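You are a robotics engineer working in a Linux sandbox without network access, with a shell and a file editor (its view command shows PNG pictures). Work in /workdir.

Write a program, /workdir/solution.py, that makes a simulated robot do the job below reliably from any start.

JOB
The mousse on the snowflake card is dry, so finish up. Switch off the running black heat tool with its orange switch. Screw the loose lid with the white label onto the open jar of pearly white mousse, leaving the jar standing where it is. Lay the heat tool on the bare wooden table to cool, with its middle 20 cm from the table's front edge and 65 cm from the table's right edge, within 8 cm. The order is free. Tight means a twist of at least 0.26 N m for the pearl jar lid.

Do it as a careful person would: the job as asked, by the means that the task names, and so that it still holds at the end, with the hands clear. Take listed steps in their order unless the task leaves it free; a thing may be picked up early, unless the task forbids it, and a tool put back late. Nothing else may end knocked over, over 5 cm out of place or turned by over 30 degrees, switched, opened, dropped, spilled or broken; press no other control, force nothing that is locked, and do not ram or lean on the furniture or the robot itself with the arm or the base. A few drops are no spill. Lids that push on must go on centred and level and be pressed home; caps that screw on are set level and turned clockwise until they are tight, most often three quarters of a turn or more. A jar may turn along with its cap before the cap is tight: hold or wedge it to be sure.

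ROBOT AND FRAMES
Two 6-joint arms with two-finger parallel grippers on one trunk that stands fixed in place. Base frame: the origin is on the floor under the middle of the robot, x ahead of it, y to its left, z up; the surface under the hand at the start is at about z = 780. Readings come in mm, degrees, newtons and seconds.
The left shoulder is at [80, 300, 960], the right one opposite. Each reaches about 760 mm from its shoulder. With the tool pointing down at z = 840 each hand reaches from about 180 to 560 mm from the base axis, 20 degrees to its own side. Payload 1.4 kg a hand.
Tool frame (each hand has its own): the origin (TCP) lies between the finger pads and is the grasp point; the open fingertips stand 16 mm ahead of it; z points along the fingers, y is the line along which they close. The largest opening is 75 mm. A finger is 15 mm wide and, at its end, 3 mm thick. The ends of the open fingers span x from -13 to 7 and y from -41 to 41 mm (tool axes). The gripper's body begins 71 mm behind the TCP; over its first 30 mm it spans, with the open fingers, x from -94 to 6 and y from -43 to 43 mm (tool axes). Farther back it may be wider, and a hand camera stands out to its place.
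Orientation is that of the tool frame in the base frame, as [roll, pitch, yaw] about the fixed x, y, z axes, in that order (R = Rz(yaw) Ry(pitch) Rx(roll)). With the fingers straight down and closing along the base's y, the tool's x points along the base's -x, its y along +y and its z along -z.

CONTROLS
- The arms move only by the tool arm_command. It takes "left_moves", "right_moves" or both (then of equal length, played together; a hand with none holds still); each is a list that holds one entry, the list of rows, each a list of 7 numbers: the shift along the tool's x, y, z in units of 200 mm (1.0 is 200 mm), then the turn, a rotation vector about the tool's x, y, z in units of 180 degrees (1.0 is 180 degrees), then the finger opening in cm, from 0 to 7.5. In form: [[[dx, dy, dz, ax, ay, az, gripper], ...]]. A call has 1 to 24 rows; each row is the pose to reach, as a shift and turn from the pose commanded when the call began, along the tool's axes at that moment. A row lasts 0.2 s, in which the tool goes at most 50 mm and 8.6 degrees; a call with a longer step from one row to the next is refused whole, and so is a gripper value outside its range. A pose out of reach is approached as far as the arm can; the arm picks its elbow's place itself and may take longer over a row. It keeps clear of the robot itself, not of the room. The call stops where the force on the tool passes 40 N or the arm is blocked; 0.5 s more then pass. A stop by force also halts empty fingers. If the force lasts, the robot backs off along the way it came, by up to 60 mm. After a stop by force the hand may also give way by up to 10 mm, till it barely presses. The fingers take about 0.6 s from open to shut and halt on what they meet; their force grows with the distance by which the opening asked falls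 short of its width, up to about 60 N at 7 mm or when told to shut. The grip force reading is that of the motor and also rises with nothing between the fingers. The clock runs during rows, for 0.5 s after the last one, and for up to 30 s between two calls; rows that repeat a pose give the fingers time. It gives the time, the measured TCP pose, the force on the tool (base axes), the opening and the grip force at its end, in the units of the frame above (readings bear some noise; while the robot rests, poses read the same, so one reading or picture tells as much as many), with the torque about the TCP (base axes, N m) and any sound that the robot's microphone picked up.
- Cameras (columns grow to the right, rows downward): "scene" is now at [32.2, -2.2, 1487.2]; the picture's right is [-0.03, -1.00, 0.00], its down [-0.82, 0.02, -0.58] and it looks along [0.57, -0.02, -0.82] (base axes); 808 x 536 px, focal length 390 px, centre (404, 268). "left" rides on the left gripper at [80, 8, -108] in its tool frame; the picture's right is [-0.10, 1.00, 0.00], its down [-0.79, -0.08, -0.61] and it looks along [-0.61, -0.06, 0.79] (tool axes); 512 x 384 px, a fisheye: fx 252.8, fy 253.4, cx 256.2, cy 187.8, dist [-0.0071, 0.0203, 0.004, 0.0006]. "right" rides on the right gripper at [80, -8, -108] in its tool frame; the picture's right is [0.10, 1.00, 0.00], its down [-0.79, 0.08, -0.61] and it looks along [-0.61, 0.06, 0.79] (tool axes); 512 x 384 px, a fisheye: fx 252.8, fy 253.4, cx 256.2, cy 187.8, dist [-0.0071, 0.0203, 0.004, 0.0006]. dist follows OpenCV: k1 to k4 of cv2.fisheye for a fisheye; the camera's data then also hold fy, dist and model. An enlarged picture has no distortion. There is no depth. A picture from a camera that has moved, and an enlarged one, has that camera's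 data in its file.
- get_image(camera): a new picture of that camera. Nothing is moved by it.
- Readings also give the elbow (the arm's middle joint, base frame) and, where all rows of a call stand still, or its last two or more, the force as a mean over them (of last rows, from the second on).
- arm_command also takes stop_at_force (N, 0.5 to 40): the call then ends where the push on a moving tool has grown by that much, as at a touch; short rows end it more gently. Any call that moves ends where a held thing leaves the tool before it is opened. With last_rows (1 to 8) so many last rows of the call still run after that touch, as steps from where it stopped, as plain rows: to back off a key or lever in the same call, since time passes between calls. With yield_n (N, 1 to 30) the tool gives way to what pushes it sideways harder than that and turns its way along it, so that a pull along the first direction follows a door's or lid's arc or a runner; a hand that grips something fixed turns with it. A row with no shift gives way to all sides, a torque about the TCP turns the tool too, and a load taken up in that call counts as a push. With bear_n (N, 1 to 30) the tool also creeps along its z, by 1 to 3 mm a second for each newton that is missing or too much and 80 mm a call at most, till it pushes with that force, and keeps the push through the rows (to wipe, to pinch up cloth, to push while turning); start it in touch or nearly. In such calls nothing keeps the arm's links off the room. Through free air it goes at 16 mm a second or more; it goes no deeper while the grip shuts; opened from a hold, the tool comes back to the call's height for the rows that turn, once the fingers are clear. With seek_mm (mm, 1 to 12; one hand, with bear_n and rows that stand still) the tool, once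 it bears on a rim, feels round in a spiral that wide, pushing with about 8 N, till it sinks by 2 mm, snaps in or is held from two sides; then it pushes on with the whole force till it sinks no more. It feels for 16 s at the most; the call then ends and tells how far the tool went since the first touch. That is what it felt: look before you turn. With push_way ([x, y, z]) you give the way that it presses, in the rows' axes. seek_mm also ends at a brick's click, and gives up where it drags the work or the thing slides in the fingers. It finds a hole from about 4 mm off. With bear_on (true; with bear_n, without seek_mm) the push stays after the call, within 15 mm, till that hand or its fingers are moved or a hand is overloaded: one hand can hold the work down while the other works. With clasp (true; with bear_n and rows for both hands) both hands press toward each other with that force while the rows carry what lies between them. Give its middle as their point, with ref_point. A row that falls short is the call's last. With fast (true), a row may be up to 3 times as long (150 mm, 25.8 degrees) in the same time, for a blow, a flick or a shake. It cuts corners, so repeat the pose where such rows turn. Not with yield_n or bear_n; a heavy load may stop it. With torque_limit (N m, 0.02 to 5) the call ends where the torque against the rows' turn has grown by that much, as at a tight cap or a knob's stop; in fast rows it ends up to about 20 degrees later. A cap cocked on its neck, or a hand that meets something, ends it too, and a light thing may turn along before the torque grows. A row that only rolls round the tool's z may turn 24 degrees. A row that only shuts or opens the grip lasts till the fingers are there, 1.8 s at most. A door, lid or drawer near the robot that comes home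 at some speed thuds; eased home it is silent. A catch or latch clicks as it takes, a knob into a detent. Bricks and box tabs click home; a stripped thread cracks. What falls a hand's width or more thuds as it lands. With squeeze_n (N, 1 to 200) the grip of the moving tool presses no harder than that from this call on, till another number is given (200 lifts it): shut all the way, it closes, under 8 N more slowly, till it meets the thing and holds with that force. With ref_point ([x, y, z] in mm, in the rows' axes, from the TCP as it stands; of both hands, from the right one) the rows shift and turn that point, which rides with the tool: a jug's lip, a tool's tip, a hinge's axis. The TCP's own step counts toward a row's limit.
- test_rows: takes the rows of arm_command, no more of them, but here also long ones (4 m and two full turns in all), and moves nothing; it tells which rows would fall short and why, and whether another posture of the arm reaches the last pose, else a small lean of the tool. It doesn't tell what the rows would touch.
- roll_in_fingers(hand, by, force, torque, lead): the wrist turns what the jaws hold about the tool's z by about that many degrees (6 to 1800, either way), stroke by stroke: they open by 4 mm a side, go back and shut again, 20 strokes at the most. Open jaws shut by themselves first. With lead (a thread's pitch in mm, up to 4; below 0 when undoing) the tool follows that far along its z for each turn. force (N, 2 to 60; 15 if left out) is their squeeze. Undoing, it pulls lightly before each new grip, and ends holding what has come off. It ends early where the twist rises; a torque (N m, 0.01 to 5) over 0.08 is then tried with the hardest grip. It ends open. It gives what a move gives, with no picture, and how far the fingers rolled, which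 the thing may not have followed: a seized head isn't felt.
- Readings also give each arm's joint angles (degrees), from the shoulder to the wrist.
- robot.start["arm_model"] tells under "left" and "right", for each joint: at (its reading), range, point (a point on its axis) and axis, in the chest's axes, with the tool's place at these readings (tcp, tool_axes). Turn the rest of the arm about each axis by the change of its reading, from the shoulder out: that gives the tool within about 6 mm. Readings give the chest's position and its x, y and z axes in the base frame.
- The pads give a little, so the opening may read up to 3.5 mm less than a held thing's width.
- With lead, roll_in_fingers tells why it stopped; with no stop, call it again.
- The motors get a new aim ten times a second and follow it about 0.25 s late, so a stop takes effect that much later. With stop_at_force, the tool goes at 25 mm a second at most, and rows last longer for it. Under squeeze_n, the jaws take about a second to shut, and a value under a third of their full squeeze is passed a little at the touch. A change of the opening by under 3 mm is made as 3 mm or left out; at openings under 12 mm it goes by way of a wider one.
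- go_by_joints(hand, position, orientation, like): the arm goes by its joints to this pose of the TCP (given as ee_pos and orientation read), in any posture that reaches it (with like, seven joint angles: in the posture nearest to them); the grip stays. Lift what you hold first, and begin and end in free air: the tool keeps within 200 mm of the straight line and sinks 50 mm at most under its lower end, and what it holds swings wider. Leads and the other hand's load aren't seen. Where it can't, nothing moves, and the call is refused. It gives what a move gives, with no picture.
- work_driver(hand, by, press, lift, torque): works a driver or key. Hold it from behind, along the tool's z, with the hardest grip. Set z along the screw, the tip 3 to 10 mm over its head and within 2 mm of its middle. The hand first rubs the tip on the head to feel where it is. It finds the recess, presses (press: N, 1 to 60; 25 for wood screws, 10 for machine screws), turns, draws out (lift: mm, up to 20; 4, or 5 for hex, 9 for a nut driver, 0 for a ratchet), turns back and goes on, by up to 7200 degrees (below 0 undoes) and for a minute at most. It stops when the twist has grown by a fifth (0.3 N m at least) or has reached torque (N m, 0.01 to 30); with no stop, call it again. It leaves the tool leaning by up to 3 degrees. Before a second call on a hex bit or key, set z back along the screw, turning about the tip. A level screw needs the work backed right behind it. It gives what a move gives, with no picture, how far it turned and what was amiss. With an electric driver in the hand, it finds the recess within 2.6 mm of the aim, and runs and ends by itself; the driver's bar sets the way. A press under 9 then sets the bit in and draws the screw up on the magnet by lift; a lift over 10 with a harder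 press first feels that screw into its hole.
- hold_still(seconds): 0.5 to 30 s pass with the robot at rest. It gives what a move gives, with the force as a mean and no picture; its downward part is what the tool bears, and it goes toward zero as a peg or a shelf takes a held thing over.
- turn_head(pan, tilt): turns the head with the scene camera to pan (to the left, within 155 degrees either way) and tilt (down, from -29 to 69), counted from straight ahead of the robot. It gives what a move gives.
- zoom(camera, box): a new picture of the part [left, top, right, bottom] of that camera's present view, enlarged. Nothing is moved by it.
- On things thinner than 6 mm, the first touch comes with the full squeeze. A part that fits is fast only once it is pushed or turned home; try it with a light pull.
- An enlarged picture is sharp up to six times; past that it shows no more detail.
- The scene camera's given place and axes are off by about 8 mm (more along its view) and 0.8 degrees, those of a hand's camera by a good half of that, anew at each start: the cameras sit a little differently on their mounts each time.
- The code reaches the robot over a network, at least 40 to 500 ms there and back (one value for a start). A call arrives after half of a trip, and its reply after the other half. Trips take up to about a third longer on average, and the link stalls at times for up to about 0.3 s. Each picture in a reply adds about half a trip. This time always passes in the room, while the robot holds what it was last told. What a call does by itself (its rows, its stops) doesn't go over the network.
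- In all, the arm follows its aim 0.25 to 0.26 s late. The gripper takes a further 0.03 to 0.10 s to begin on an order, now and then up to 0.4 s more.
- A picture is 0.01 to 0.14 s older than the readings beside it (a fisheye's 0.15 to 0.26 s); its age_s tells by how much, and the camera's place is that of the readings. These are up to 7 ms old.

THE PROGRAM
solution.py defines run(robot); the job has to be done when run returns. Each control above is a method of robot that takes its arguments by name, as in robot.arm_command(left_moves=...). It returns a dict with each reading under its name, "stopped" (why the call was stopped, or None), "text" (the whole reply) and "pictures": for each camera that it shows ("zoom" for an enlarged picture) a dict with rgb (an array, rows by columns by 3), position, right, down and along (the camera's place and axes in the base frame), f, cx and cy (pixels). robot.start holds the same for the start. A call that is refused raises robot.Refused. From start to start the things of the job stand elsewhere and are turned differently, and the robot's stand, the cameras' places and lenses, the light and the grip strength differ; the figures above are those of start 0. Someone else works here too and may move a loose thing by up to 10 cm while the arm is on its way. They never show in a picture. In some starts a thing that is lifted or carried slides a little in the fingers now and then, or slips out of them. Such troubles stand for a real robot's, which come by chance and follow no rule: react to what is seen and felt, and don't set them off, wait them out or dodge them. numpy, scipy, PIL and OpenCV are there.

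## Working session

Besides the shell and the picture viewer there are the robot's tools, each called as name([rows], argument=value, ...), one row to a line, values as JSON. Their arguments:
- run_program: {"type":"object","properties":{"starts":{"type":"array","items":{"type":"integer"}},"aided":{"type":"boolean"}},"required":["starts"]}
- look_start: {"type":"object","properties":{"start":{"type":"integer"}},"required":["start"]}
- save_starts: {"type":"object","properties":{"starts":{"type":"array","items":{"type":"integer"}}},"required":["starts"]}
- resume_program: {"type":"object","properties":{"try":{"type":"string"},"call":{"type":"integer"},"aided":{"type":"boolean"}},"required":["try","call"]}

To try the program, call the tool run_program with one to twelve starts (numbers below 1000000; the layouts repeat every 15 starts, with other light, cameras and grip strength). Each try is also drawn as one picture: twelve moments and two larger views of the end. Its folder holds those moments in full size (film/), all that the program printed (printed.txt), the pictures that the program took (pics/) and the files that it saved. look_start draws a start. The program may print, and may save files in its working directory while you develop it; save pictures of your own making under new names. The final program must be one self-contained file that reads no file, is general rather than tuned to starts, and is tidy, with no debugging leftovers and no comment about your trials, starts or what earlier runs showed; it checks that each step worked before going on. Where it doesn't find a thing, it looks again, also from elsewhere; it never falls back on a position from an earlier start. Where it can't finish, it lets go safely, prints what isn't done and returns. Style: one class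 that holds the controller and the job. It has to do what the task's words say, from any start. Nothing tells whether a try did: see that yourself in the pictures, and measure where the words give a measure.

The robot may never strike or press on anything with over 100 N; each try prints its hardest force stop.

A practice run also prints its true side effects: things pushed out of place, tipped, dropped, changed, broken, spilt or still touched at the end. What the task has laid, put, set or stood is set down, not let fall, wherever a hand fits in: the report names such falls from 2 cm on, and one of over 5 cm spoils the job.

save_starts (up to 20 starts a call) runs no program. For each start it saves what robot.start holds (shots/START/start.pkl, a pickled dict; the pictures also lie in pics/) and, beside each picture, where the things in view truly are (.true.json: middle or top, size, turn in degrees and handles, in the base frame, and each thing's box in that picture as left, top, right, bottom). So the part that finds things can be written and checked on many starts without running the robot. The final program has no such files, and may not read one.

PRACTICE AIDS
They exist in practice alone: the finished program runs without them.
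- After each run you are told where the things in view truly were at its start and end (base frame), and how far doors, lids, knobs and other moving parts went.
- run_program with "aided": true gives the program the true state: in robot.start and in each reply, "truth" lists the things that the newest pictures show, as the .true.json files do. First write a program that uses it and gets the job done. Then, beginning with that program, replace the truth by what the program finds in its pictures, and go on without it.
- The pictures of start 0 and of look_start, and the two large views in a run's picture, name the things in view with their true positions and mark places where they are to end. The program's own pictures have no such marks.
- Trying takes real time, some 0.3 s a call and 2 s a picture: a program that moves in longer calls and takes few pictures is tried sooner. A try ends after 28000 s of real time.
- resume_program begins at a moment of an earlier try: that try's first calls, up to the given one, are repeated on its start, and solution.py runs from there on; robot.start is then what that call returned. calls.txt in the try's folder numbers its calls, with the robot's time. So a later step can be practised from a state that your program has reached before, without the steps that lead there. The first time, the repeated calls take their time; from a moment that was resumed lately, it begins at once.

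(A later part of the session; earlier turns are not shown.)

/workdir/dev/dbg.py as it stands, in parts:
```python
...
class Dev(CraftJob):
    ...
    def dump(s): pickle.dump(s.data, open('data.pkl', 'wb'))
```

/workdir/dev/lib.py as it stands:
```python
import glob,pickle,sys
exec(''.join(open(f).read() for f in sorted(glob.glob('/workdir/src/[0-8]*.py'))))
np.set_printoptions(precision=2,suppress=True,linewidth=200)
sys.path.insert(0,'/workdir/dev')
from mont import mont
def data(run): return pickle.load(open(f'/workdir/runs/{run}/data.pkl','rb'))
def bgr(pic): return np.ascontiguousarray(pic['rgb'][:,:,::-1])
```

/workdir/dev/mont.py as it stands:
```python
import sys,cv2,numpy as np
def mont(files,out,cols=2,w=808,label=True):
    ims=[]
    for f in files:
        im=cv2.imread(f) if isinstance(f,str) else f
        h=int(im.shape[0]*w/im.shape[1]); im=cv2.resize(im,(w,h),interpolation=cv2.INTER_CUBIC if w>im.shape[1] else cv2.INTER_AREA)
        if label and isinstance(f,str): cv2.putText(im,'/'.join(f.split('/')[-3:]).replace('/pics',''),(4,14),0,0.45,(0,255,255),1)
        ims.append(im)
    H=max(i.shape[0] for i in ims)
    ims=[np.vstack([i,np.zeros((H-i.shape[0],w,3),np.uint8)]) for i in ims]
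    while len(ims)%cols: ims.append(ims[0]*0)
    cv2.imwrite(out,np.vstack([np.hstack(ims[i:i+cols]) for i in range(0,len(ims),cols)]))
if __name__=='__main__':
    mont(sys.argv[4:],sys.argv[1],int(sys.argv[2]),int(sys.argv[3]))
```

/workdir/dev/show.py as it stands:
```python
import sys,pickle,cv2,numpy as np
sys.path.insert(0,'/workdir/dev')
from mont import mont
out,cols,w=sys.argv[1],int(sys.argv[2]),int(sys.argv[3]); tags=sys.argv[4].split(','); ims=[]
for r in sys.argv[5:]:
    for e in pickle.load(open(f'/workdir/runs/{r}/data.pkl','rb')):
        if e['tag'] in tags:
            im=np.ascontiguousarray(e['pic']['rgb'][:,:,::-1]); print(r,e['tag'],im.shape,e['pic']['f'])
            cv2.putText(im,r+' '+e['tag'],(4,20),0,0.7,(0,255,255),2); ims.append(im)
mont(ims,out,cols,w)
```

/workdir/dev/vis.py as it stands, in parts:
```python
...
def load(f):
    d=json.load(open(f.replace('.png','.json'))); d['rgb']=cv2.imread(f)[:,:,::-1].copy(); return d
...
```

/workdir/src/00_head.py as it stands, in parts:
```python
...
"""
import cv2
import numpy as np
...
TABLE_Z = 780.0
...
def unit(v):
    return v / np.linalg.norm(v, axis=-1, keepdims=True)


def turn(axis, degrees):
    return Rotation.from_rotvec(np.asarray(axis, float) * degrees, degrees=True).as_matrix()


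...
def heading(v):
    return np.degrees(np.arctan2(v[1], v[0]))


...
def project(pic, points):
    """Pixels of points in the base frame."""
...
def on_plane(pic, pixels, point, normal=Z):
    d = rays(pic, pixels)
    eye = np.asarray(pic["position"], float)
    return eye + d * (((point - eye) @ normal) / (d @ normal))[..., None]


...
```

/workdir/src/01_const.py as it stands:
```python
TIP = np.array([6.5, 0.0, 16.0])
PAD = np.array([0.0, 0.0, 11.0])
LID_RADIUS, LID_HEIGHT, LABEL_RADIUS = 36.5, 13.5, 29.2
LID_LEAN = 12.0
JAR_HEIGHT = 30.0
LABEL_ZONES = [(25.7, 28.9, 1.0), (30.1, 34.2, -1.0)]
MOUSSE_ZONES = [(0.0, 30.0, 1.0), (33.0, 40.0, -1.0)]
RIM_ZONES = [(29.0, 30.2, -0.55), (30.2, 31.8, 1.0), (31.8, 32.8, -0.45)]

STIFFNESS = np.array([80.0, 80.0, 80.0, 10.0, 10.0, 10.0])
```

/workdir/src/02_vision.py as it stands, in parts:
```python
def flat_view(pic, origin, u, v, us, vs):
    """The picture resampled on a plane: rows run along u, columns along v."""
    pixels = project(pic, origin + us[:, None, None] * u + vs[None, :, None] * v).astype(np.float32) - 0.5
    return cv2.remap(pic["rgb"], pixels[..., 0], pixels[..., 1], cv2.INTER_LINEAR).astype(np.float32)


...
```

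View /workdir/start0/pics/000_scene.png

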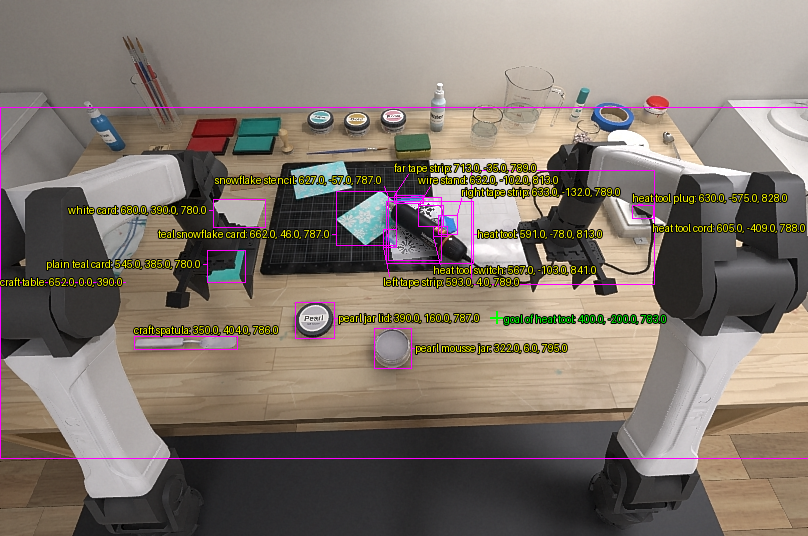

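```bash
cd /workdir && python3 -c "
import json,numpy as np
for s in range(15):
    T={}
    import glob
    for f in glob.glob(f'shots/{s}/pics/*.true.json'):
        for t in json.load(open(f))['things']: T[t['name']]=t
    g=lambda n: T[n]['centre'][:2] if n in T else None
    tb=np.array(g('craft table'))-[652,0]
    print(s,'table',tb,'jar',g('pearl mousse jar'),'rel',np.array(g('pearl mousse jar'))-tb,'lid',g('pearl jar lid'),'tool',g('heat tool'),T['heat tool']['yaw'],'spat',g('craft spatula'))
"; python3 dev/show.py pics/m.png 4 400 s_tool,r_tool,r_sw,r_sw2 004_start2 004_start5 004_start8
```

```text
0 table [0. 0.] jar [322.0, 6.0] rel [322.   6.] lid [390.0, 160.0] tool [591.0, -78.0] 45.0 spat [350.0, 404.0]
1 table [0. 0.] jar [340.0, -40.0] rel [340. -40.] lid [390.0, 160.0] tool [591.0, -78.0] 45.0 spat [350.0, 404.0]
2 table [ 50. -50.] jar [420.0, -60.0] rel [370. -10.] lid [440.0, 110.0] tool [641.0, -128.0] 45.0 spat [400.0, 354.0]
3 table [50.  0.] jar [405.0, 23.0] rel [355.  23.] lid [440.0, 160.0] tool [641.0, -78.0] 45.0 spat [400.0, 404.0]
4 table [0. 0.] jar [365.0, 16.0] rel [365.  16.] lid [390.0, 160.0] tool [591.0, -78.0] 45.0 spat [350.0, 404.0]
5 table [-50.   0.] jar [348.0, 41.0] rel [398.  41.] lid [340.0, 160.0] tool [541.0, -78.0] 45.0 spat [300.0, 404.0]
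6 table [0. 0.] jar [439.0, 72.0] rel [439.  72.] lid [390.0, 160.0] tool [591.0, -78.0] 45.0 spat [350.0, 404.0]
7 table [50.  0.] jar [432.0, 69.0] rel [382.  69.] lid [440.0, 160.0] tool [641.0, -78.0] 45.0 spat [400.0, 404.0]
8 table [50. 50.] jar [477.0, 96.0] rel [427.  46.] lid [440.0, 210.0] tool [641.0, -28.0] 45.0 spat [400.0, 454.0]
9 table [ 0. 50.] jar [330.0, 51.0] rel [330.   1.] lid [390.0, 210.0] tool [591.0, -28.0] 45.0 spat [350.0, 454.0]
10 table [0. 0.] jar [413.0, -17.0] rel [413. -17.] lid [390.0, 160.0] tool [591.0, -78.0] 45.0 spat [350.0, 404.0]
11 table [-50.   0.] jar [312.0, 26.0] rel [362.  26.] lid [340.0, 160.0] tool [541.0, -78.0] 45.0 spat [300.0, 404.0]
12 table [ 0. 50.] jar [306.0, 93.0] rel [306.  43.] lid [390.0, 210.0] tool [591.0, -28.0] 45.0 spat [350.0, 454.0]
13 table [0. 0.] jar [361.0, -31.0] rel [361. -31.] lid [390.0, 160.0] tool [591.0, -78.0] 45.0 spat [350.0, 404.0]
14 table [-50.   0.] jar [277.0, 72.0] rel [327.  72.] lid [340.0, 160.0] tool [541.0, -78.0] 45.0 spat [300.0, 404.0]
004_start2 s_tool (536, 808, 3) 1771.6
004_start2 r_tool (512, 512, 3) 398.1
004_start2 r_sw (512, 512, 3) 986.6
004_start2 r_sw2 (512, 512, 3) 871.9
004_start5 s_tool (536, 808, 3) 1628.9
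004_start5 r_tool (512, 512, 3) 442.4
004_start5 r_sw (512, 512, 3) 1090.8
004_start5 r_sw2 (512, 512, 3) 916.1
004_start8 s_tool (536, 808, 3) 1743.5
004_start8 r_tool (512, 512, 3) 390.2
004_start8 r_sw (512, 512, 3) 933.9
004_start8 r_sw2 (512, 512, 3) 837.3
```

View /workdir/pics/m.png

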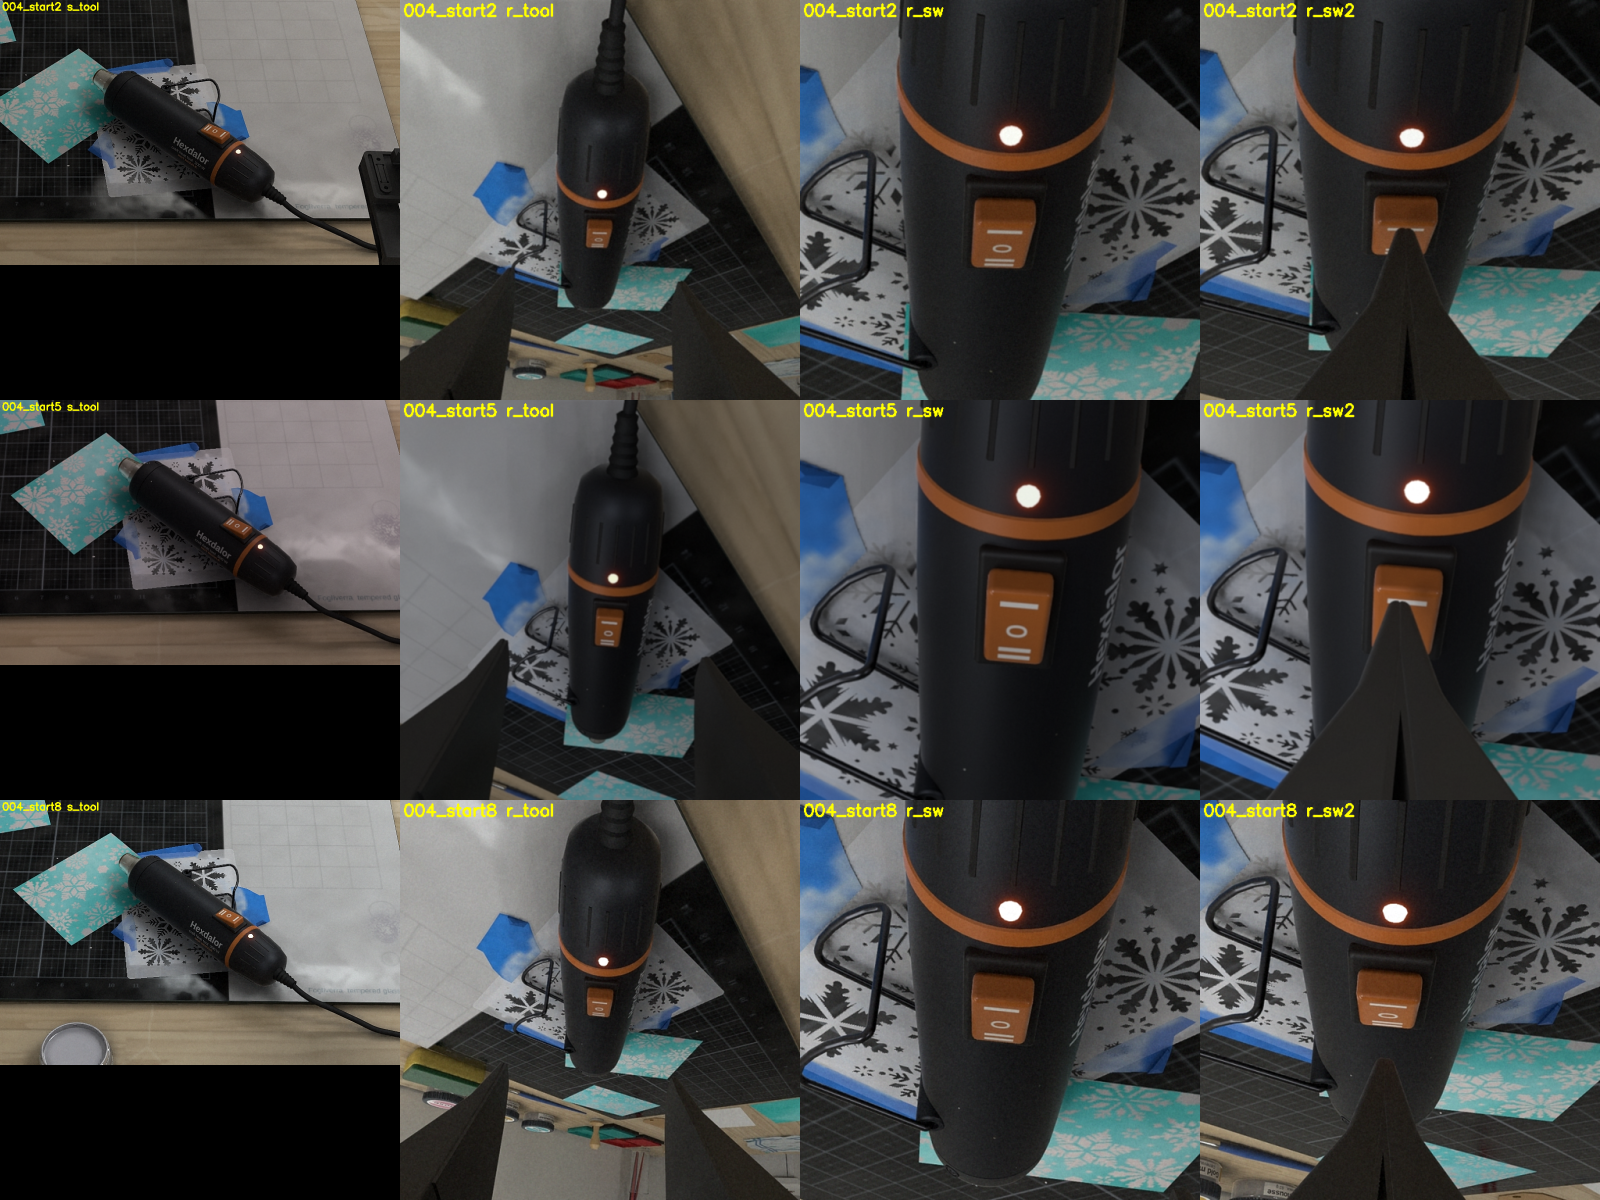

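```bash
cd /workdir && cat > /tmp/a.py <<'E'
exec(open('/workdir/dev/lib.py').read())
ims=[]
for r in ('004_start2','004_start5','004_start8'):
    for e in data(r):
        if e['tag'] in ('s_sw','r_sw'):
            pic=e['pic']; f=pic['rgb'].astype(np.float32)
            L=np.log(f+10); o=L[...,0]-L[...,2]
            o2=(f[...,0]-f[...,1])/(f[...,0]+15)
            print(r,e['tag'],pic['f'],pic['rgb'].shape)
            ims.append(cv2.applyColorMap(np.clip(o2*400,0,255).astype(np.uint8),cv2.COLORMAP_JET)[:512,-660:][:,:512])
    d=data(r)[0]
    import pickle
st=pickle.load(open('shots/0/start.pkl','rb')); print(st['arm_model']['right']['range'])
mont(ims,'pics/m.png',6,260)
E
python3 /tmp/a.py
```

```text
004_start2 s_sw 3421.0 (536, 808, 3)
004_start2 r_sw 986.6 (512, 512, 3)
004_start5 s_sw 3126.5 (536, 808, 3)
004_start5 r_sw 1090.8 (512, 512, 3)
004_start8 s_sw 3319.3 (536, 808, 3)
004_start8 r_sw 933.9 (512, 512, 3)
[[-148.0, 173.0], [-88.0, 118.0], [0.0, 0.0], [2.0, 175.0], [-88.0, 88.0], [2.0, 178.0], [-118.0, 118.0]]
```

View /workdir/pics/m.png

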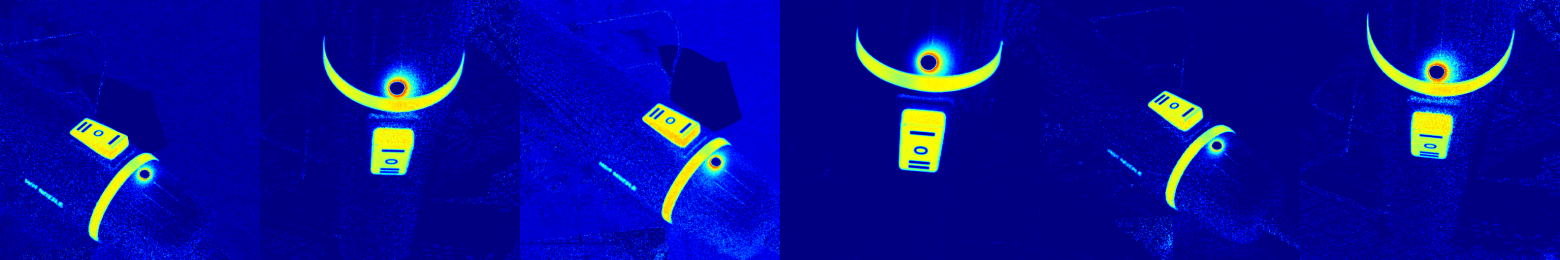

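```bash
cd /workdir && cat > src/03_tool.py <<'E'


def orangeness(rgb):
    """Positive where a colour is the orange of the heat tool's ring and rocker."""
    red, green, blue = np.moveaxis(np.log(np.asarray(rgb, np.float32) + 10), -1, 0)
    return np.minimum(np.minimum(red - green - 0.36, red - blue - 0.8), 0.9 * (red - blue) - (red - green))


def heat_tool_candidates(pic):
    """Places in a wide picture where something orange lies on something black, the likeliest first."""
    xs, ys = np.arange(200.0, 900, 2), np.arange(-600.0, 600, 2)
    flat = flat_view(pic, np.array([0, 0, ROCKER_Z]), X, Y, xs, ys)
    red, green, blue = np.moveaxis(np.log(flat + 10), -1, 0)
    colour = gaussian_filter(np.minimum(red - green, 2 * (green - blue)).clip(0, 0.7), 2.5)
    round_about = gaussian_filter(np.log(flat.max(2) + 10), 9)
    score = colour * (np.percentile(round_about, 90) - round_about).clip(0, 1.0)
    places = []
    for _ in range(3):
        i, k = np.unravel_index(score.argmax(), score.shape)
        places.append(np.array([xs[i], ys[k], ROCKER_Z]))
        score[np.hypot(xs[:, None] - xs[i], ys - ys[k]) < 60] = 0
    return places


def fit_heat_tool(pic, ring_pixels, rocker_pixel, centre, yaw, doubt):
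    """Pose of the ring (x toward the nozzle, z toward the rocker) and its misfit in mm.

    The height of centre is trusted within doubt.
    """
    eye, angles = np.asarray(pic["position"], float), np.radians(np.arange(-180, 181, 3))
    spokes = np.stack([0 * angles, np.sin(angles), np.cos(angles)], 1)

    def pose(x):
        return x[:3], turn(Z, x[3]) @ turn(Y, x[4]) @ turn(X, x[5])

    def misfit(x, pixels):
        c, R = pose(x)
        arc = project(pic, c + RING_RADIUS * spokes @ R.T)
        facing = (spokes @ R.T @ (eye - c) > 0)[:-1]
        start, step = arc[:-1][facing], np.diff(arc, axis=0)[facing]
        offset = pixels[:, None] - start
        offset = offset - ((offset * step).sum(2) / (step ** 2).sum(1)).clip(0, 1)[..., None] * step
        nearest = np.linalg.norm(offset, axis=2).argmin(1)
        offset, step = offset[np.arange(len(pixels)), nearest], step[nearest]
        across = np.copysign(np.linalg.norm(offset, axis=1), offset[:, 0] * step[:, 1] - offset[:, 1] * step[:, 0])
        rocker = project(pic, c + R @ ROCKER) - rocker_pixel
        scale = np.linalg.norm(eye - centre) / pic["f"]
        return np.r_[across * scale, 3 * rocker * scale, (c[2] - centre[2]) / doubt, x[4] / 3, x[5] / 3]

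    x, pixels = np.r_[centre, yaw, 0, 0], ring_pixels
    for bound in (4.0, 2.8, 2.8):
        x = least_squares(misfit, x, args=(pixels,), x_scale="jac", max_nfev=30).x
        errors = np.abs(misfit(x, ring_pixels))
        pixels = ring_pixels[errors[:-5] < bound]
        if len(pixels) < 0.6 * len(ring_pixels):
            return None
    return pose(x) if errors[-5:-3].max() < 5 and np.abs(x[4:]).max() < 25 else None


def find_heat_tool(pic, height, doubt):
    """Pose of the heat tool's orange ring, whose centre is at about this height; or None."""
    mask = (orangeness(gaussian_filter(pic["rgb"].astype(np.float32), (1, 1, 0))) > 0).astype(np.uint8)
    parts = []
    for outline in cv2.findContours(mask, cv2.RETR_EXTERNAL, cv2.CHAIN_APPROX_NONE)[0]:
        if cv2.contourArea(outline) > 60:
            rows, columns = np.nonzero(cv2.drawContours(np.zeros_like(mask), [outline], 0, 1, -1))
            pixels = np.stack([columns, rows], 1) + 0.5
            points = on_plane(pic, pixels, np.array([0, 0, height + ROCKER[2]]))
            parts.append((pixels, points, np.sqrt(12 * np.linalg.eigvalsh(np.cov(points[:, :2].T)))))
    for pixels, points, (narrow, wide) in parts:
        if not (9 < narrow < 26 and 15 < wide < 42):
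            continue
        rocker = points.mean(0)
        for ring_pixels, ring_points, size in parts:
            distances = np.linalg.norm(ring_points - rocker, axis=1)
            if size[1] > 30 and 8 < distances.min() < 32:
                ahead = unit(rocker - ring_points[distances < distances.min() + 3].mean(0))
                centre = rocker - ROCKER[0] * ahead - ROCKER[2] * Z
                found = fit_heat_tool(pic, ring_pixels[::len(ring_pixels) // 300 + 1], pixels.mean(0), centre,
                                      heading(ahead), doubt)
                if found is not None:
                    return found
    return None
E
cat >> src/01_const.py <<'E'

ROCKER_Z = 843.0
RING_RADIUS = 26.0
ROCKER = np.array([22.0, 0.0, 29.0])
E
cat > /tmp/a.py <<'E'
exec(open('/workdir/dev/lib.py').read())
import time,json
ims=[]
for r in ('004_start2','004_start5','004_start8'):
    for e in data(r):
        if e['tag'] in ('s_sw','r_sw','r_tool','s_tool','r_sw2'):
            pic=e['pic']; t=time.time()
            f=find_heat_tool(pic,813,1 if e['tag'][0]=='s' else 30)
            piv=np.array(e['truth']['heat tool switch']['pivot'])
            if f is None: print(r,e['tag'],None); continue
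            c,R=f; print(r,e['tag'],(c-piv)@turn(Z,45),Rotation.from_matrix(R).as_euler('ZYX',degrees=True),round(time.time()-t,2))
            im=bgr(pic)
            a=np.radians(np.arange(-100,100,5)); P=c+RING_RADIUS*np.stack([0*a,np.sin(a),np.cos(a)],1)@R.T
            for u in project(pic,np.vstack([P,c+R@ROCKER])): cv2.circle(im,tuple(int(v) for v in u),2,(0,255,0),-1)
            if e['tag'] in('s_sw','r_sw'): ims.append(im[:512,-660:][:,:512])
for s in range(15):
    st=pickle.load(open(f'shots/{s}/start.pkl','rb'))
    T={t['name']:t for t in json.load(open(f'shots/{s}/pics/000_scene.true.json'))['things']}
    print(s,[ (c-T['heat tool switch']['centre'])[:2] for c in heat_tool_candidates(st['pictures']['scene'])] if 'heat tool switch' in T else 'hidden')
mont(ims,'pics/m.png',3,450)
E
python3 /tmp/a.py
```

```text
004_start2 s_tool [-15.65  13.05 -27.09] [41.72  5.    0.96] 0.14
004_start2 s_sw [-14.88  11.49 -27.  ] [41.04  4.26 -2.55] 0.15
004_start2 r_tool [-18.83  -1.24 -27.98] [47.11  7.29 -3.25] 0.32
004_start2 r_sw [-14.26  -1.21 -30.68] [47.16  2.91 -2.98] 0.83
004_start2 r_sw2 [-15.45  -0.78 -30.1 ] [48.33  5.26 -0.8 ] 0.38
004_start5 s_tool [-26.54 -12.96 -27.08] [42.04  3.94 -2.19] 0.14
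004_start5 s_sw [-25.49 -12.83 -26.93] [43.7   2.13 -0.74] 0.13
004_start5 r_tool None
004_start5 r_sw [-16.3    4.75 -33.67] [46.55 -1.99  1.22] 0.19
004_start5 r_sw2 [-39.88   0.53 -13.51] [46.57 15.27 -0.37] 0.42
004_start8 s_tool [-14.44 -14.5  -27.09] [41.79  4.04 -1.19] 0.19
004_start8 s_sw [-13.51 -15.74 -27.06] [41.06  1.43 -4.47] 0.16
004_start8 r_tool [-28.62  -0.25 -28.46] [44.8   7.32 -1.57] 0.44
004_start8 r_sw [-20.31   0.28 -33.42] [46.19  2.34  0.66] 0.47
004_start8 r_sw2 [-21.8   -2.78 -33.09] [46.    2.38  0.75] 0.3
0 [array([-15.,   1.]), array([281., 543.]), array([-113.,  539.])]
1 [array([-21.,   1.]), array([ 101., -291.]), array([313., 531.])]
2 [array([-5., 19.]), array([-403.,  427.]), array([253., 699.])]
3 [array([-13., -17.]), array([281., 577.]), array([269., 657.])]
4 [array([-33., -13.]), array([331., 523.]), array([277., 625.])]
5 [array([-25., -17.]), array([347., 519.]), array([-37., 373.])]
6 [array([-31., -11.]), array([331., 521.]), array([249., 653.])]
7 [array([-41.,   7.]), array([281., 573.]), array([-415.,  483.])]
8 [array([-13., -15.]), array([-417.,  415.]), array([-403.,  623.])]
9 [array([331., 523.]), array([-31.,  -5.]), array([313., 621.])]
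10 [array([-13.,   1.]), array([-123.,  647.]), array([-131.,  517.])]
11 [array([-23.,   9.]), array([359., 531.]), array([369., 635.])]
12 [array([-55.,  11.]), array([321., 517.]), array([331., 617.])]
13 [array([-33.,  -1.]), array([271., 535.]), array([303., 627.])]
14 [array([-9., -1.]), array([337., 507.]), array([343., 611.])]
```

View /workdir/pics/m.png

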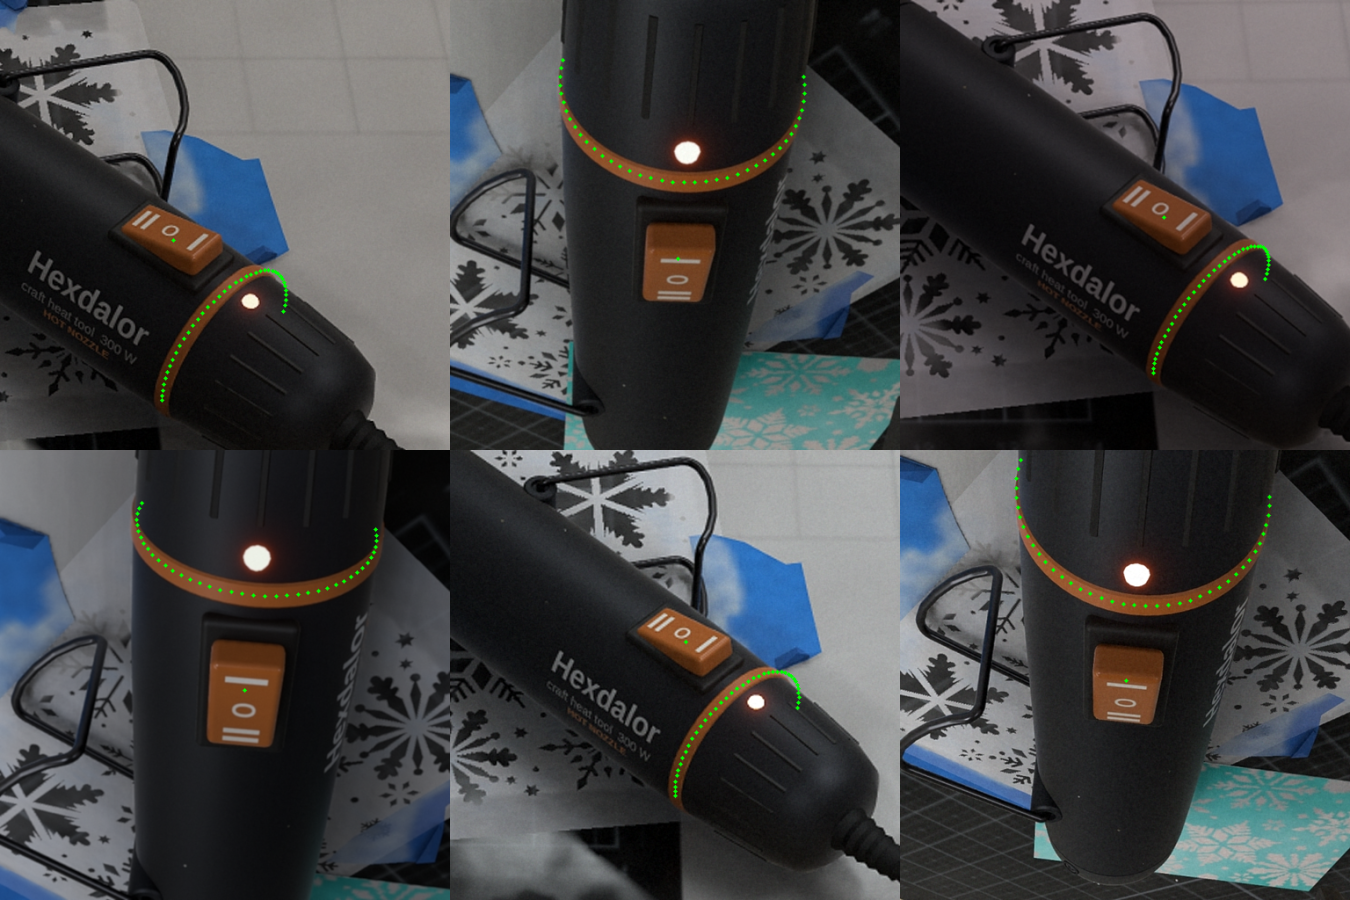

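```bash
cd /workdir && cat > /tmp/b.py <<'E'
exec(open('/workdir/dev/lib.py').read())
from scipy.spatial import ConvexHull
obs=[]
for r in ('004_start2','004_start5','004_start8'):
    for e in data(r):
        if e['tag'] in ('s_sw','r_sw'):
            pic=e['pic']; c,R=find_heat_tool(pic,813,1 if e['tag'][0]=='s' else 30)
            f=gaussian_filter(pic['rgb'].astype(np.float32),(.7,.7,0)); o=f[...,0]-f[...,2]
            m0=(orangeness(f)>0)
            loc=cv2.dilate(np.where(m0,np.minimum(o,np.percentile(o[m0],85)),0).astype(np.float32),np.ones((7,7)))
            m=(m0&(o>0.5*loc)&(o>20)).astype(np.uint8)
            m=cv2.resize(m.astype(np.float32),None,fx=3,fy=3,interpolation=cv2.INTER_LINEAR)>0.5
            cs=cv2.findContours(m.astype(np.uint8),cv2.RETR_EXTERNAL,cv2.CHAIN_APPROX_NONE)[0]
            rp=project(pic,c+R@ROCKER)*3; gp=project(pic,c+R@[0,0,26])*3
            rock=max(cs,key=lambda k:cv2.pointPolygonTest(k,tuple(rp),True)); ring=max([k for k in cs if k is not rock],key=len)
            obs.append((e['tag'],pic,c,R,(rock[::6,0]+.5)/3,(ring[::8,0]+.5)/3))
def segd(P,A,B):
    s=B-A; o=P[:,None]-A; o=o-((o*s).sum(2)/(s**2).sum(1)).clip(0,1)[...,None]*s
    return np.linalg.norm(o,axis=2).min(1)
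def model(pic,c,R,d):
    Rr,w,sp,L,W,h,zb=d; eye=np.array(pic['position'])
    a=np.radians(np.arange(-180,181,4)); sp_=np.stack([0*a,np.sin(a),np.cos(a)],1)
    A=[];B=[]
    for s in(-w/2,w/2):
        P=c+(Rr*sp_+[s,0,0])@R.T; u=project(pic,P); fa=(((sp_@R.T)*(eye-P)).sum(1)>-8)[:-1]
        A.append(u[:-1][fa]);B.append(u[1:][fa])
    top=np.array([[x*L/2,y*W/2,h] for x in(-1,1) for y in(-1,1)])@turn(Y,14).T+[sp,0,27]
    dn=turn(Y,14)@Z; bot=top-dn*((top[:,2]-zb)/dn[2])[:,None]
    u=project(pic,c+np.vstack([top,bot])@R.T); hv=u[ConvexHull(u).vertices]
    return np.vstack(A),np.vstack(B),hv,np.roll(hv,-1,0)
def poses(x):
    out=[]
    for i,(tag,pic,c,R,rock,ring) in enumerate(obs):
        y=x[7+6*i:13+6*i]; out.append((c+y[:3],turn(y[3:],1)@turn(Z,45),y))
    return out
def res(x):
    r=[]
    for (tag,pic,_,_,rock,ring),(c,R,y) in zip(obs,poses(x)):
        A,B,C,D=model(pic,c,R,x[:7]); k=np.linalg.norm(c-pic['position'])/pic['f']
        r+=[segd(ring,A,B)*k,segd(rock,C,D)*k]
        if tag[0]=='s': r.append(np.repeat(np.r_[(c[2]-813)/8,y[3:]/1]*.2,6))
    return np.concatenate(r)
x=np.r_[25,4,22,22,13,5,27,np.zeros(36)]
f=least_squares(res,x,loss='cauchy',f_scale=.3,max_nfev=60); print('Rr,w,sp,L,W,h,zb',f.x[:7],np.median(abs(f.fun)))
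ims=[]
for (tag,pic,*_),(c,R,y) in zip(obs,poses(f.x)):
    print(tag,c,y[3:]); im=bgr(pic); A,B,C,D=model(pic,c,R,f.x[:7])
    for a,b in list(zip(A,B))+list(zip(C,D)): cv2.line(im,tuple((a*16-8).astype(int).tolist()),tuple((b*16-8).astype(int).tolist()),(0,255,0),1,cv2.LINE_AA,4)
    u=project(pic,c+R@[10,0,26]).astype(int); ims.append(im[max(u[1]-160,0):u[1]+160,u[0]-170:u[0]+170])
    g=pic['rgb'].min(2); yy,xx=np.nonzero(g>0.93*g.max()); ctr=np.array([np.median(xx),np.median(yy)])+.5
    print('   lamp at z26',(on_plane(pic,ctr,c+R@[0,0,25.5],R@Z)-c)@R, g.max())
mont(ims,'pics/m.png',3,400); pickle.dump([(o[0],p[0],p[1]) for o,p in zip(obs,poses(f.x))],open('/tmp/poses.pkl','wb'))
E
python3 /tmp/b.py
```

```text
Rr,w,sp,L,W,h,zb [  0.06   0.01   6.77   0.06   0.03 -27.76   0.07] 0.0006797384222991852
s_sw [  33.6    -0.38 1485.44] [ 0.  0. -0.]
   lamp at z26 [-11.2   19.99  25.5 ] 235
r_sw [ 515.39 -267.29  960.61] [-11.74  35.27  29.04]
   lamp at z26 [-161.01   94.42   25.5 ] 250
s_sw [  33.17   -0.52 1485.36] [-0.  0.  0.]
   lamp at z26 [-9.37 16.82 25.5 ] 228
r_sw [ 426.37 -203.79  992.37] [0.4  0.64 1.41]
   lamp at z26 [-17.55  -0.99  25.5 ] 233
s_sw [  33.43   -0.08 1485.25] [ 0. -0. -0.]
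   lamp at z26 [-13.99  18.26  25.5 ] 255
r_sw [ 508.94 -171.43  944.55] [ 3.76 -2.35  1.36]
   lamp at z26 [-25.84  -0.39  25.5 ] 255Traceback (most recent call last):
  File "/tmp/b.py", line 52, in <module>
    mont(ims,'pics/m.png',3,400); pickle.dump([(o[0],p[0],p[1]) for o,p in zip(obs,poses(f.x))],open('/tmp/poses.pkl','wb'))
    ~~~~^^^^^^^^^^^^^^^^^^^^^^^^
  File "/workdir/dev/mont.py", line 6, in mont
    h=int(im.shape[0]*w/im.shape[1]); im=cv2.resize(im,(w,h),interpolation=cv2.INTER_CUBIC if w>im.shape[1] else cv2.INTER_AREA)
          ~~~~~~~~~~~~~^~~~~~~~~~~~
ZeroDivisionError: division by zero
```

View /workdir/pics/m.png

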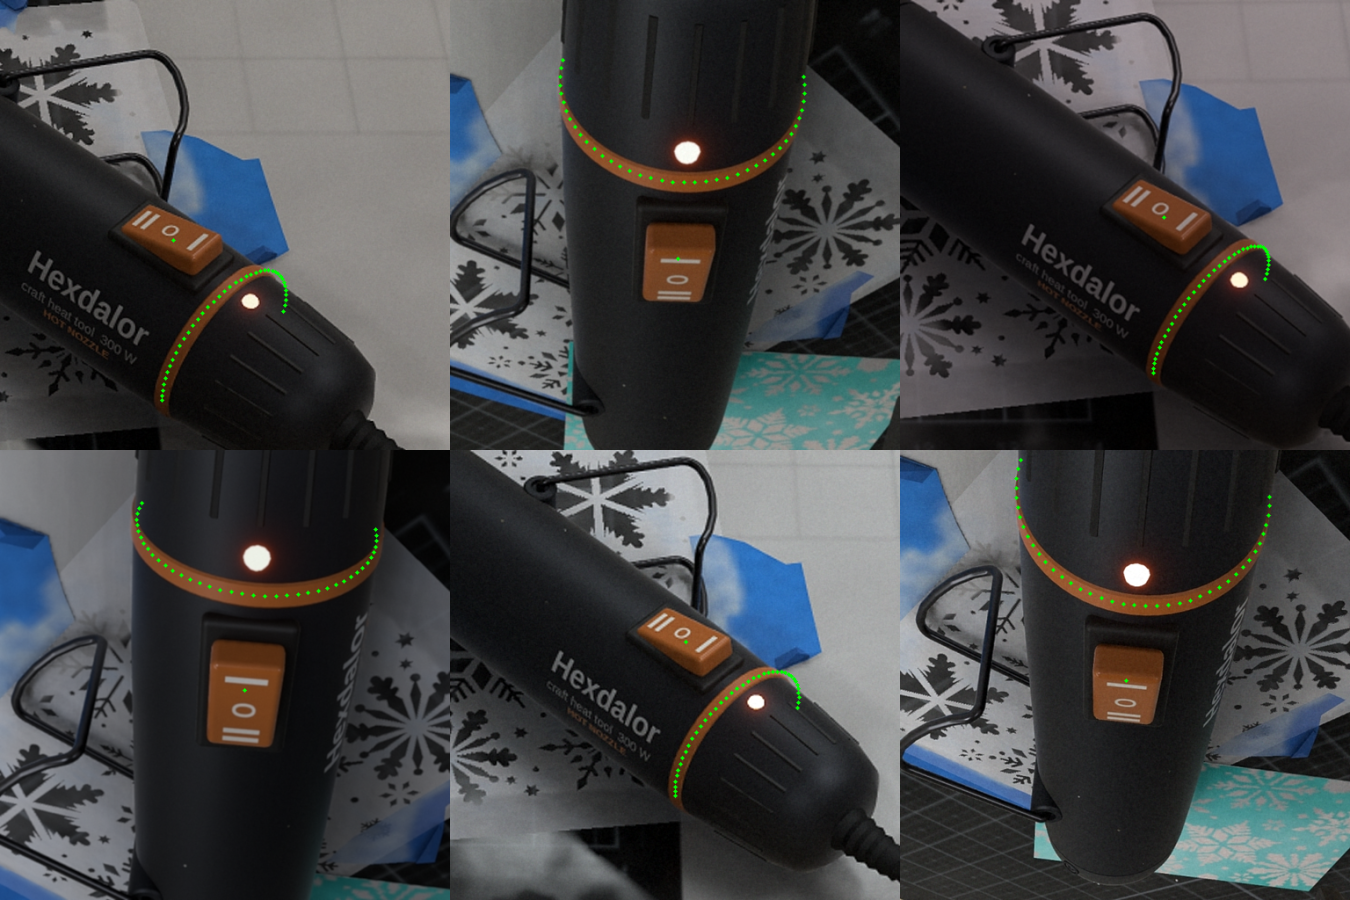

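```bash
cd /workdir && sed -i 's/k=np.linalg.norm(c-pic\[.position.\])\/pic\[.f.\]/k=(850 if tag[0]=="s" else 170)\/pic["f"]/; s/(c\[2\]-813)\/8,y\[3:\]\/1\]\*.2,6/(c[2]-813)\/8,y[3:]\/1]*.1,60/' /tmp/b.py && python3 /tmp/b.py
```

```text
Rr,w,sp,L,W,h,zb [25.27  5.04 21.83 25.59 13.36  3.71 27.93] 0.07279148467553606
s_sw [ 602.   -154.05  810.  ] [-0.47  0.21  0.48]
   lamp at z26 [-7.79 -0.04 25.5 ] 235
r_sw [ 607.7  -164.64  811.98] [-2.38 -3.61  0.79]
   lamp at z26 [-8.23 -0.21 25.5 ] 250
s_sw [ 505.78 -128.28  817.65] [-0.45 -0.03  0.8 ]
   lamp at z26 [-7.83 -0.02 25.5 ] 228
r_sw [ 496.58 -118.07  818.27] [1.37 0.1  1.4 ]
   lamp at z26 [-8.14 -0.08 25.5 ] 233
s_sw [620.05 -71.97 811.51] [-0.17 -0.21 -0.04]
   lamp at z26 [-7.91  0.19 25.5 ] 255
r_sw [601.27 -68.66 809.86] [ 1.   -0.03  1.11]
   lamp at z26 [-8.48 -0.17 25.5 ] 255
```

View /workdir/pics/m.png

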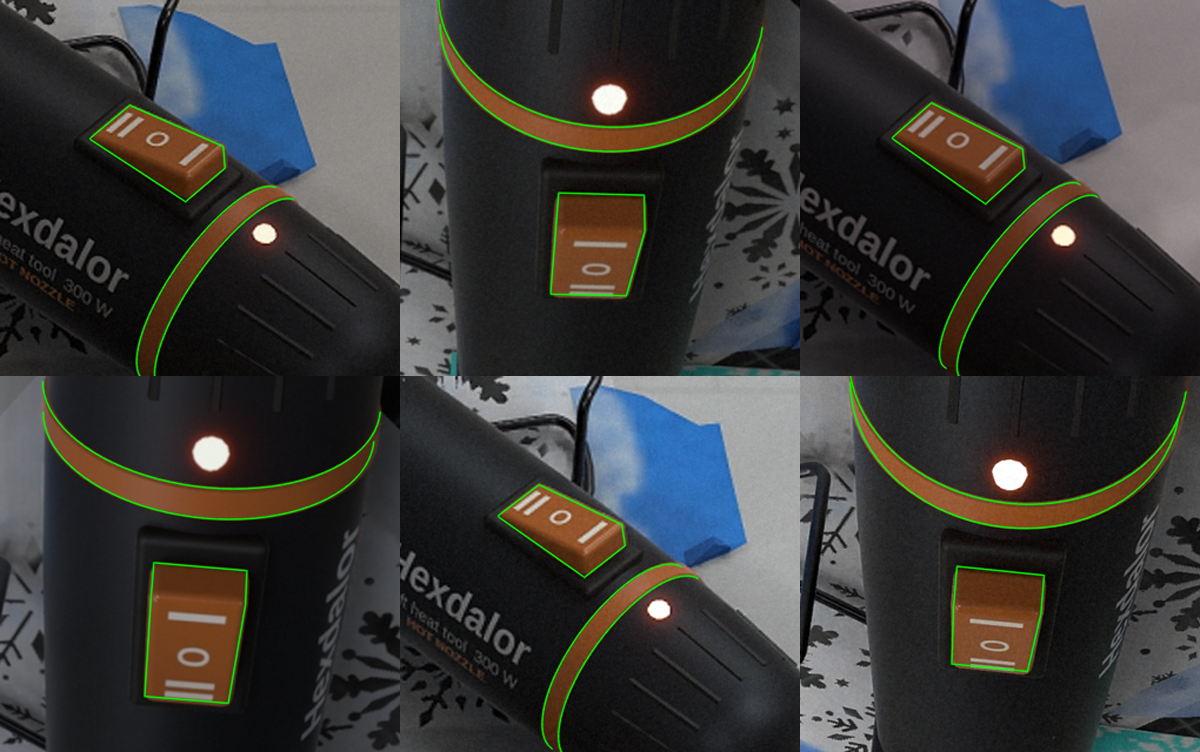

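```bash
cd /workdir && python3 - <<'E'
s=open('src/01_const.py').read()
s=s[:s.index('\nROCKER_Z')]+'''
TOOL_RADIUS, RING_RADIUS, RING_WIDTH = 26.0, 25.3, 5.0
TOOL_MIDDLE, TOOL_LENGTH = np.array([57.0, 0.0, 0.0]), 244.0
PIVOT, ROCKER, ROCKER_ON = np.array([21.8, 0.0, 27.0]), np.array([12.8, 6.7, 3.7]), 14.0
LAMP = np.array([-8.1, 0.0, 25.5])
'''
open('src/01_const.py','w').write(s)
E
cat > src/03_tool.py <<'E'


def heat_tool_candidates(pic):
    """Places in a wide picture where something orange lies on something black, the likeliest first."""
    xs, ys, height = np.arange(200.0, 900, 2), np.arange(-600.0, 600, 2), TABLE_Z + 2 * TOOL_RADIUS + 8
    flat = flat_view(pic, height * Z, X, Y, xs, ys)
    red, green, blue = np.moveaxis(np.log(flat + 10), -1, 0)
    colour = gaussian_filter(np.minimum(red - green, 2 * (green - blue)).clip(0, 0.7), 2.5)
    round_about = gaussian_filter(np.log(flat.max(2) + 10), 9)
    score = colour * (np.percentile(round_about, 90) - round_about).clip(0, 1.0)
    places = []
    for _ in range(4):
        i, k = np.unravel_index(score.argmax(), score.shape)
        places.append(np.array([xs[i], ys[k], height]))
        score[np.hypot(xs[:, None] - xs[i], ys - ys[k]) < 60] = 0
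    return places


def orange_outlines(pic):
    """The outlines of the orange patches of a picture, in pixels."""
    rgb = gaussian_filter(pic["rgb"].astype(np.float32), (0.8, 0.8, 0))
    red, green, blue = np.moveaxis(np.log(rgb + 10), -1, 0)
    strength = (rgb[..., 0] - rgb[..., 2]) * ((red - green > 0.34) & (red - blue > 0.7))
    mask = strength > np.maximum(0.4 * cv2.dilate(strength, np.ones((7, 7))), 12)
    mask = cv2.resize(mask.astype(np.float32), None, fx=2, fy=2) > 0.45
    outlines = cv2.findContours(mask.astype(np.uint8), cv2.RETR_EXTERNAL, cv2.CHAIN_APPROX_NONE)[0]
    return [(line[::len(line) // 200 + 1, 0] + 0.5) / 2 for line in outlines if cv2.contourArea(line) > 200]


def distances_to_lines(points, starts, ends):
    step, offset = ends - starts, points[:, None] - starts
    along = ((offset * step).sum(2) / ((step ** 2).sum(1) + 1e-9)).clip(0, 1)
    return np.linalg.norm(offset - along[..., None] * step, axis=2).min(1)


def fit_heat_tool(pic, ring, rocker, centre, yaw, tipped, doubt):
    """Fit the heat tool to the outlines of its ring and rocker; the height of centre is known within doubt."""
    eye, angles = np.asarray(pic["position"], float), np.radians(np.arange(-180, 181, 6))
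    spokes = np.stack([0 * angles, np.sin(angles), np.cos(angles)], 1)
    top = ROCKER * [[1, 1, 1], [1, -1, 1], [-1, -1, 1], [-1, 1, 1]] @ turn(Y, tipped).T
    corners = PIVOT + np.vstack([top, top - np.outer(top[:, 2] - 1, turn(Y, tipped) @ Z)])
    scale = np.linalg.norm(eye - centre) / pic["f"]

    def pose(x):
        return x[:3], turn(Z, x[3]) @ turn(Y, x[4]) @ turn(X, x[5])

    def misfit(x, soft):
        c, R = pose(x)
        facing = (spokes[:-1] + spokes[1:]) @ R.T @ (eye - c) > 2 * RING_RADIUS - 16
        edges = np.array([project(pic, c + (RING_RADIUS * spokes + s * RING_WIDTH / 2 * X) @ R.T) for s in (1, -1)])
        box = project(pic, c + corners @ R.T)
        hull = box[cv2.convexHull(box.astype(np.float32), returnPoints=False)[:, 0]]
        off = np.r_[distances_to_lines(ring, np.vstack(edges[:, :-1][:, facing]), np.vstack(edges[:, 1:][:, facing])),
                    distances_to_lines(rocker, hull, np.roll(hull, 1, 0))] * scale
        return np.r_[np.sqrt(np.log1p((off / soft) ** 2)), (c[2] - centre[2]) / doubt, x[4], x[5] / 2]

    x = np.r_[centre, yaw, 0, 0]
    for soft in (6.0, 1.5, 0.5):
        x = least_squares(misfit, x, args=(soft,), max_nfev=25).x
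    close = misfit(x, 0.9)[:-3] < 0.83
    return pose(x) if min(close[:len(ring)].mean(), close[len(ring):].mean()) > 0.55 else None


def find_heat_tool(pic, height, doubt, tipped):
    """Pose of the heat tool's ring (x toward the nozzle, z toward the rocker), or None.

    Its centre is expected at this height and its rocker tipped by so many degrees.
    """
    outlines = orange_outlines(pic)
    shapes = [on_plane(pic, outline, (height + PIVOT[2] + 2) * Z) for outline in outlines]
    sizes = [sorted(cv2.minAreaRect(shape[:, :2].astype(np.float32))[1]) for shape in shapes]
    for i, k in itertools.permutations(range(len(outlines)), 2):
        middle = shapes[i].mean(0)
        gaps = np.linalg.norm(shapes[k] - middle, axis=1)
        if 9 < sizes[i][0] < 28 and 15 < sizes[i][1] < 48 and sizes[k][1] > 30 and 8 < gaps.min() < 36:
            ahead = unit(middle - shapes[k][gaps < gaps.min() + 3].mean(0))
            centre = middle - PIVOT[0] * ahead - (PIVOT[2] + 2) * Z
            found = fit_heat_tool(pic, outlines[k], outlines[i], centre, heading(ahead), tipped, doubt)
            if found is not None:
                return found
    return None


def lamp_lit(pic, centre, R):
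    """Whether the heat tool's pilot lamp shines."""
    grid = np.arange(-6, 6.1, 0.25)
    flat = gaussian_filter(flat_view(pic, centre + R @ LAMP, R[:, 0], R[:, 1], grid, grid)[..., 0], 3)
    return flat.max() > 200
E
sed -i 's/^import cv2$/import itertools\n\nimport cv2/' src/00_head.py
cat > /tmp/a.py <<'E'
exec(open('/workdir/dev/lib.py').read())
import time,json
for r in ('004_start2','004_start5','004_start8'):
    for e in data(r):
        if e['tag'] in ('s_sw','s_sw2','r_sw','r_tool','s_tool','r_sw2'):
            pic=e['pic']; t=time.time()
            piv=np.array(e['truth']['heat tool switch']['pivot'])
            for hh in ((813,) if e['tag'][0]=='s' else (795,830)):
                f=find_heat_tool(pic,hh,1 if e['tag'][0]=='s' else 30,14)
                if f is None: print(r,e['tag'],hh,None); continue
                c,R=f; print(r,e['tag'],hh,(c+R@PIVOT-piv)@turn(Z,45),Rotation.from_matrix(R).as_euler('ZYX',degrees=True),lamp_lit(pic,c,R),round(time.time()-t,2))
E
python3 /tmp/a.py; python3 dev/show.py pics/m.png 3 530 head0,head1 004_start2 004_start5 004_start8 >/dev/null
```

```text
004_start2 s_tool 813 [ 9.37 11.82 -1.16] [44.88  1.27  0.18] True 0.3
004_start2 s_sw 813 [ 9.23 12.51 -0.21] [45.21  0.57 -0.66] True 0.21
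004_start2 r_tool 795 [ 6.52  0.86 -1.35] [45.87  0.73 -4.69] True 0.36
004_start2 r_tool 830 [ 6.33  0.86 -1.31] [46.03  1.1  -4.48] True 0.71
004_start2 r_sw 795 [ 5.64  0.6  -0.29] [45.96 -0.47 -4.11] True 0.29
004_start2 r_sw 830 [ 5.47  0.6  -0.23] [46.01 -0.12 -4.05] True 0.6
004_start2 r_sw2 795 [4.62 0.67 0.23] [45.41 -0.09 -4.28] True 0.35
004_start2 r_sw2 830 [4.7  0.66 0.12] [45.47  0.1  -4.13] True 0.68
004_start2 s_sw2 813 [ 9.21 12.54 -0.38] [45.2   0.69 -0.56] True 0.24
004_start5 s_tool 813 [ -2.38 -12.19   0.38] [45.94 -0.15 -0.2 ] True 0.24
004_start5 s_sw 813 [ -2.71 -11.4    1.58] [46.06 -0.78 -1.28] True 0.24
004_start5 r_tool 795 [-5.47  3.85  7.21] [46.78  0.35  0.84] True 0.31
004_start5 r_tool 830 [-5.32  3.87  6.98] [46.77  0.42  0.89] True 0.57
004_start5 r_sw 795 [-4.68  3.74  6.88] [46.35 -1.56  1.02] True 0.17
004_start5 r_sw 830 [-4.76  3.73  6.96] [46.34 -1.47  1.  ] True 0.35
004_start5 r_sw2 795 [-5.18  1.21  5.98] [46.51 -1.57  1.57] True 0.31
004_start5 r_sw2 830 [-5.13  1.22  5.87] [46.49 -1.31  1.54] True 0.63
004_start5 s_sw2 813 [ -2.81 -11.37   1.77] [46.15 -0.79 -1.11] True 0.27
004_start8 s_tool 813 [  9.87 -14.92  -0.8 ] [44.07  0.88 -0.3 ] True 0.23
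004_start8 s_sw 813 [  9.41 -14.16   0.34] [44.48 -0.38 -1.51] True 0.19
004_start8 r_tool 795 [ 0.9   0.55 -4.78] [46.61  0.9   0.55] True 0.35
004_start8 r_tool 830 [ 0.7   0.51 -4.79] [46.5   1.43  0.49] True 0.71
004_start8 r_sw 795 [-1.59  0.13 -2.48] [46.18 -0.51  0.71] True 0.35
004_start8 r_sw 830 [-1.86  0.11 -2.42] [46.16 -0.03  0.65] True 0.65
004_start8 r_sw2 795 [-3.06 -3.01 -2.98] [45.83  0.07  0.78] True 0.32
004_start8 r_sw2 830 None
004_start8 s_sw2 813 [  9.55 -14.27   0.27] [44.47 -0.27 -1.56] True 0.19
```

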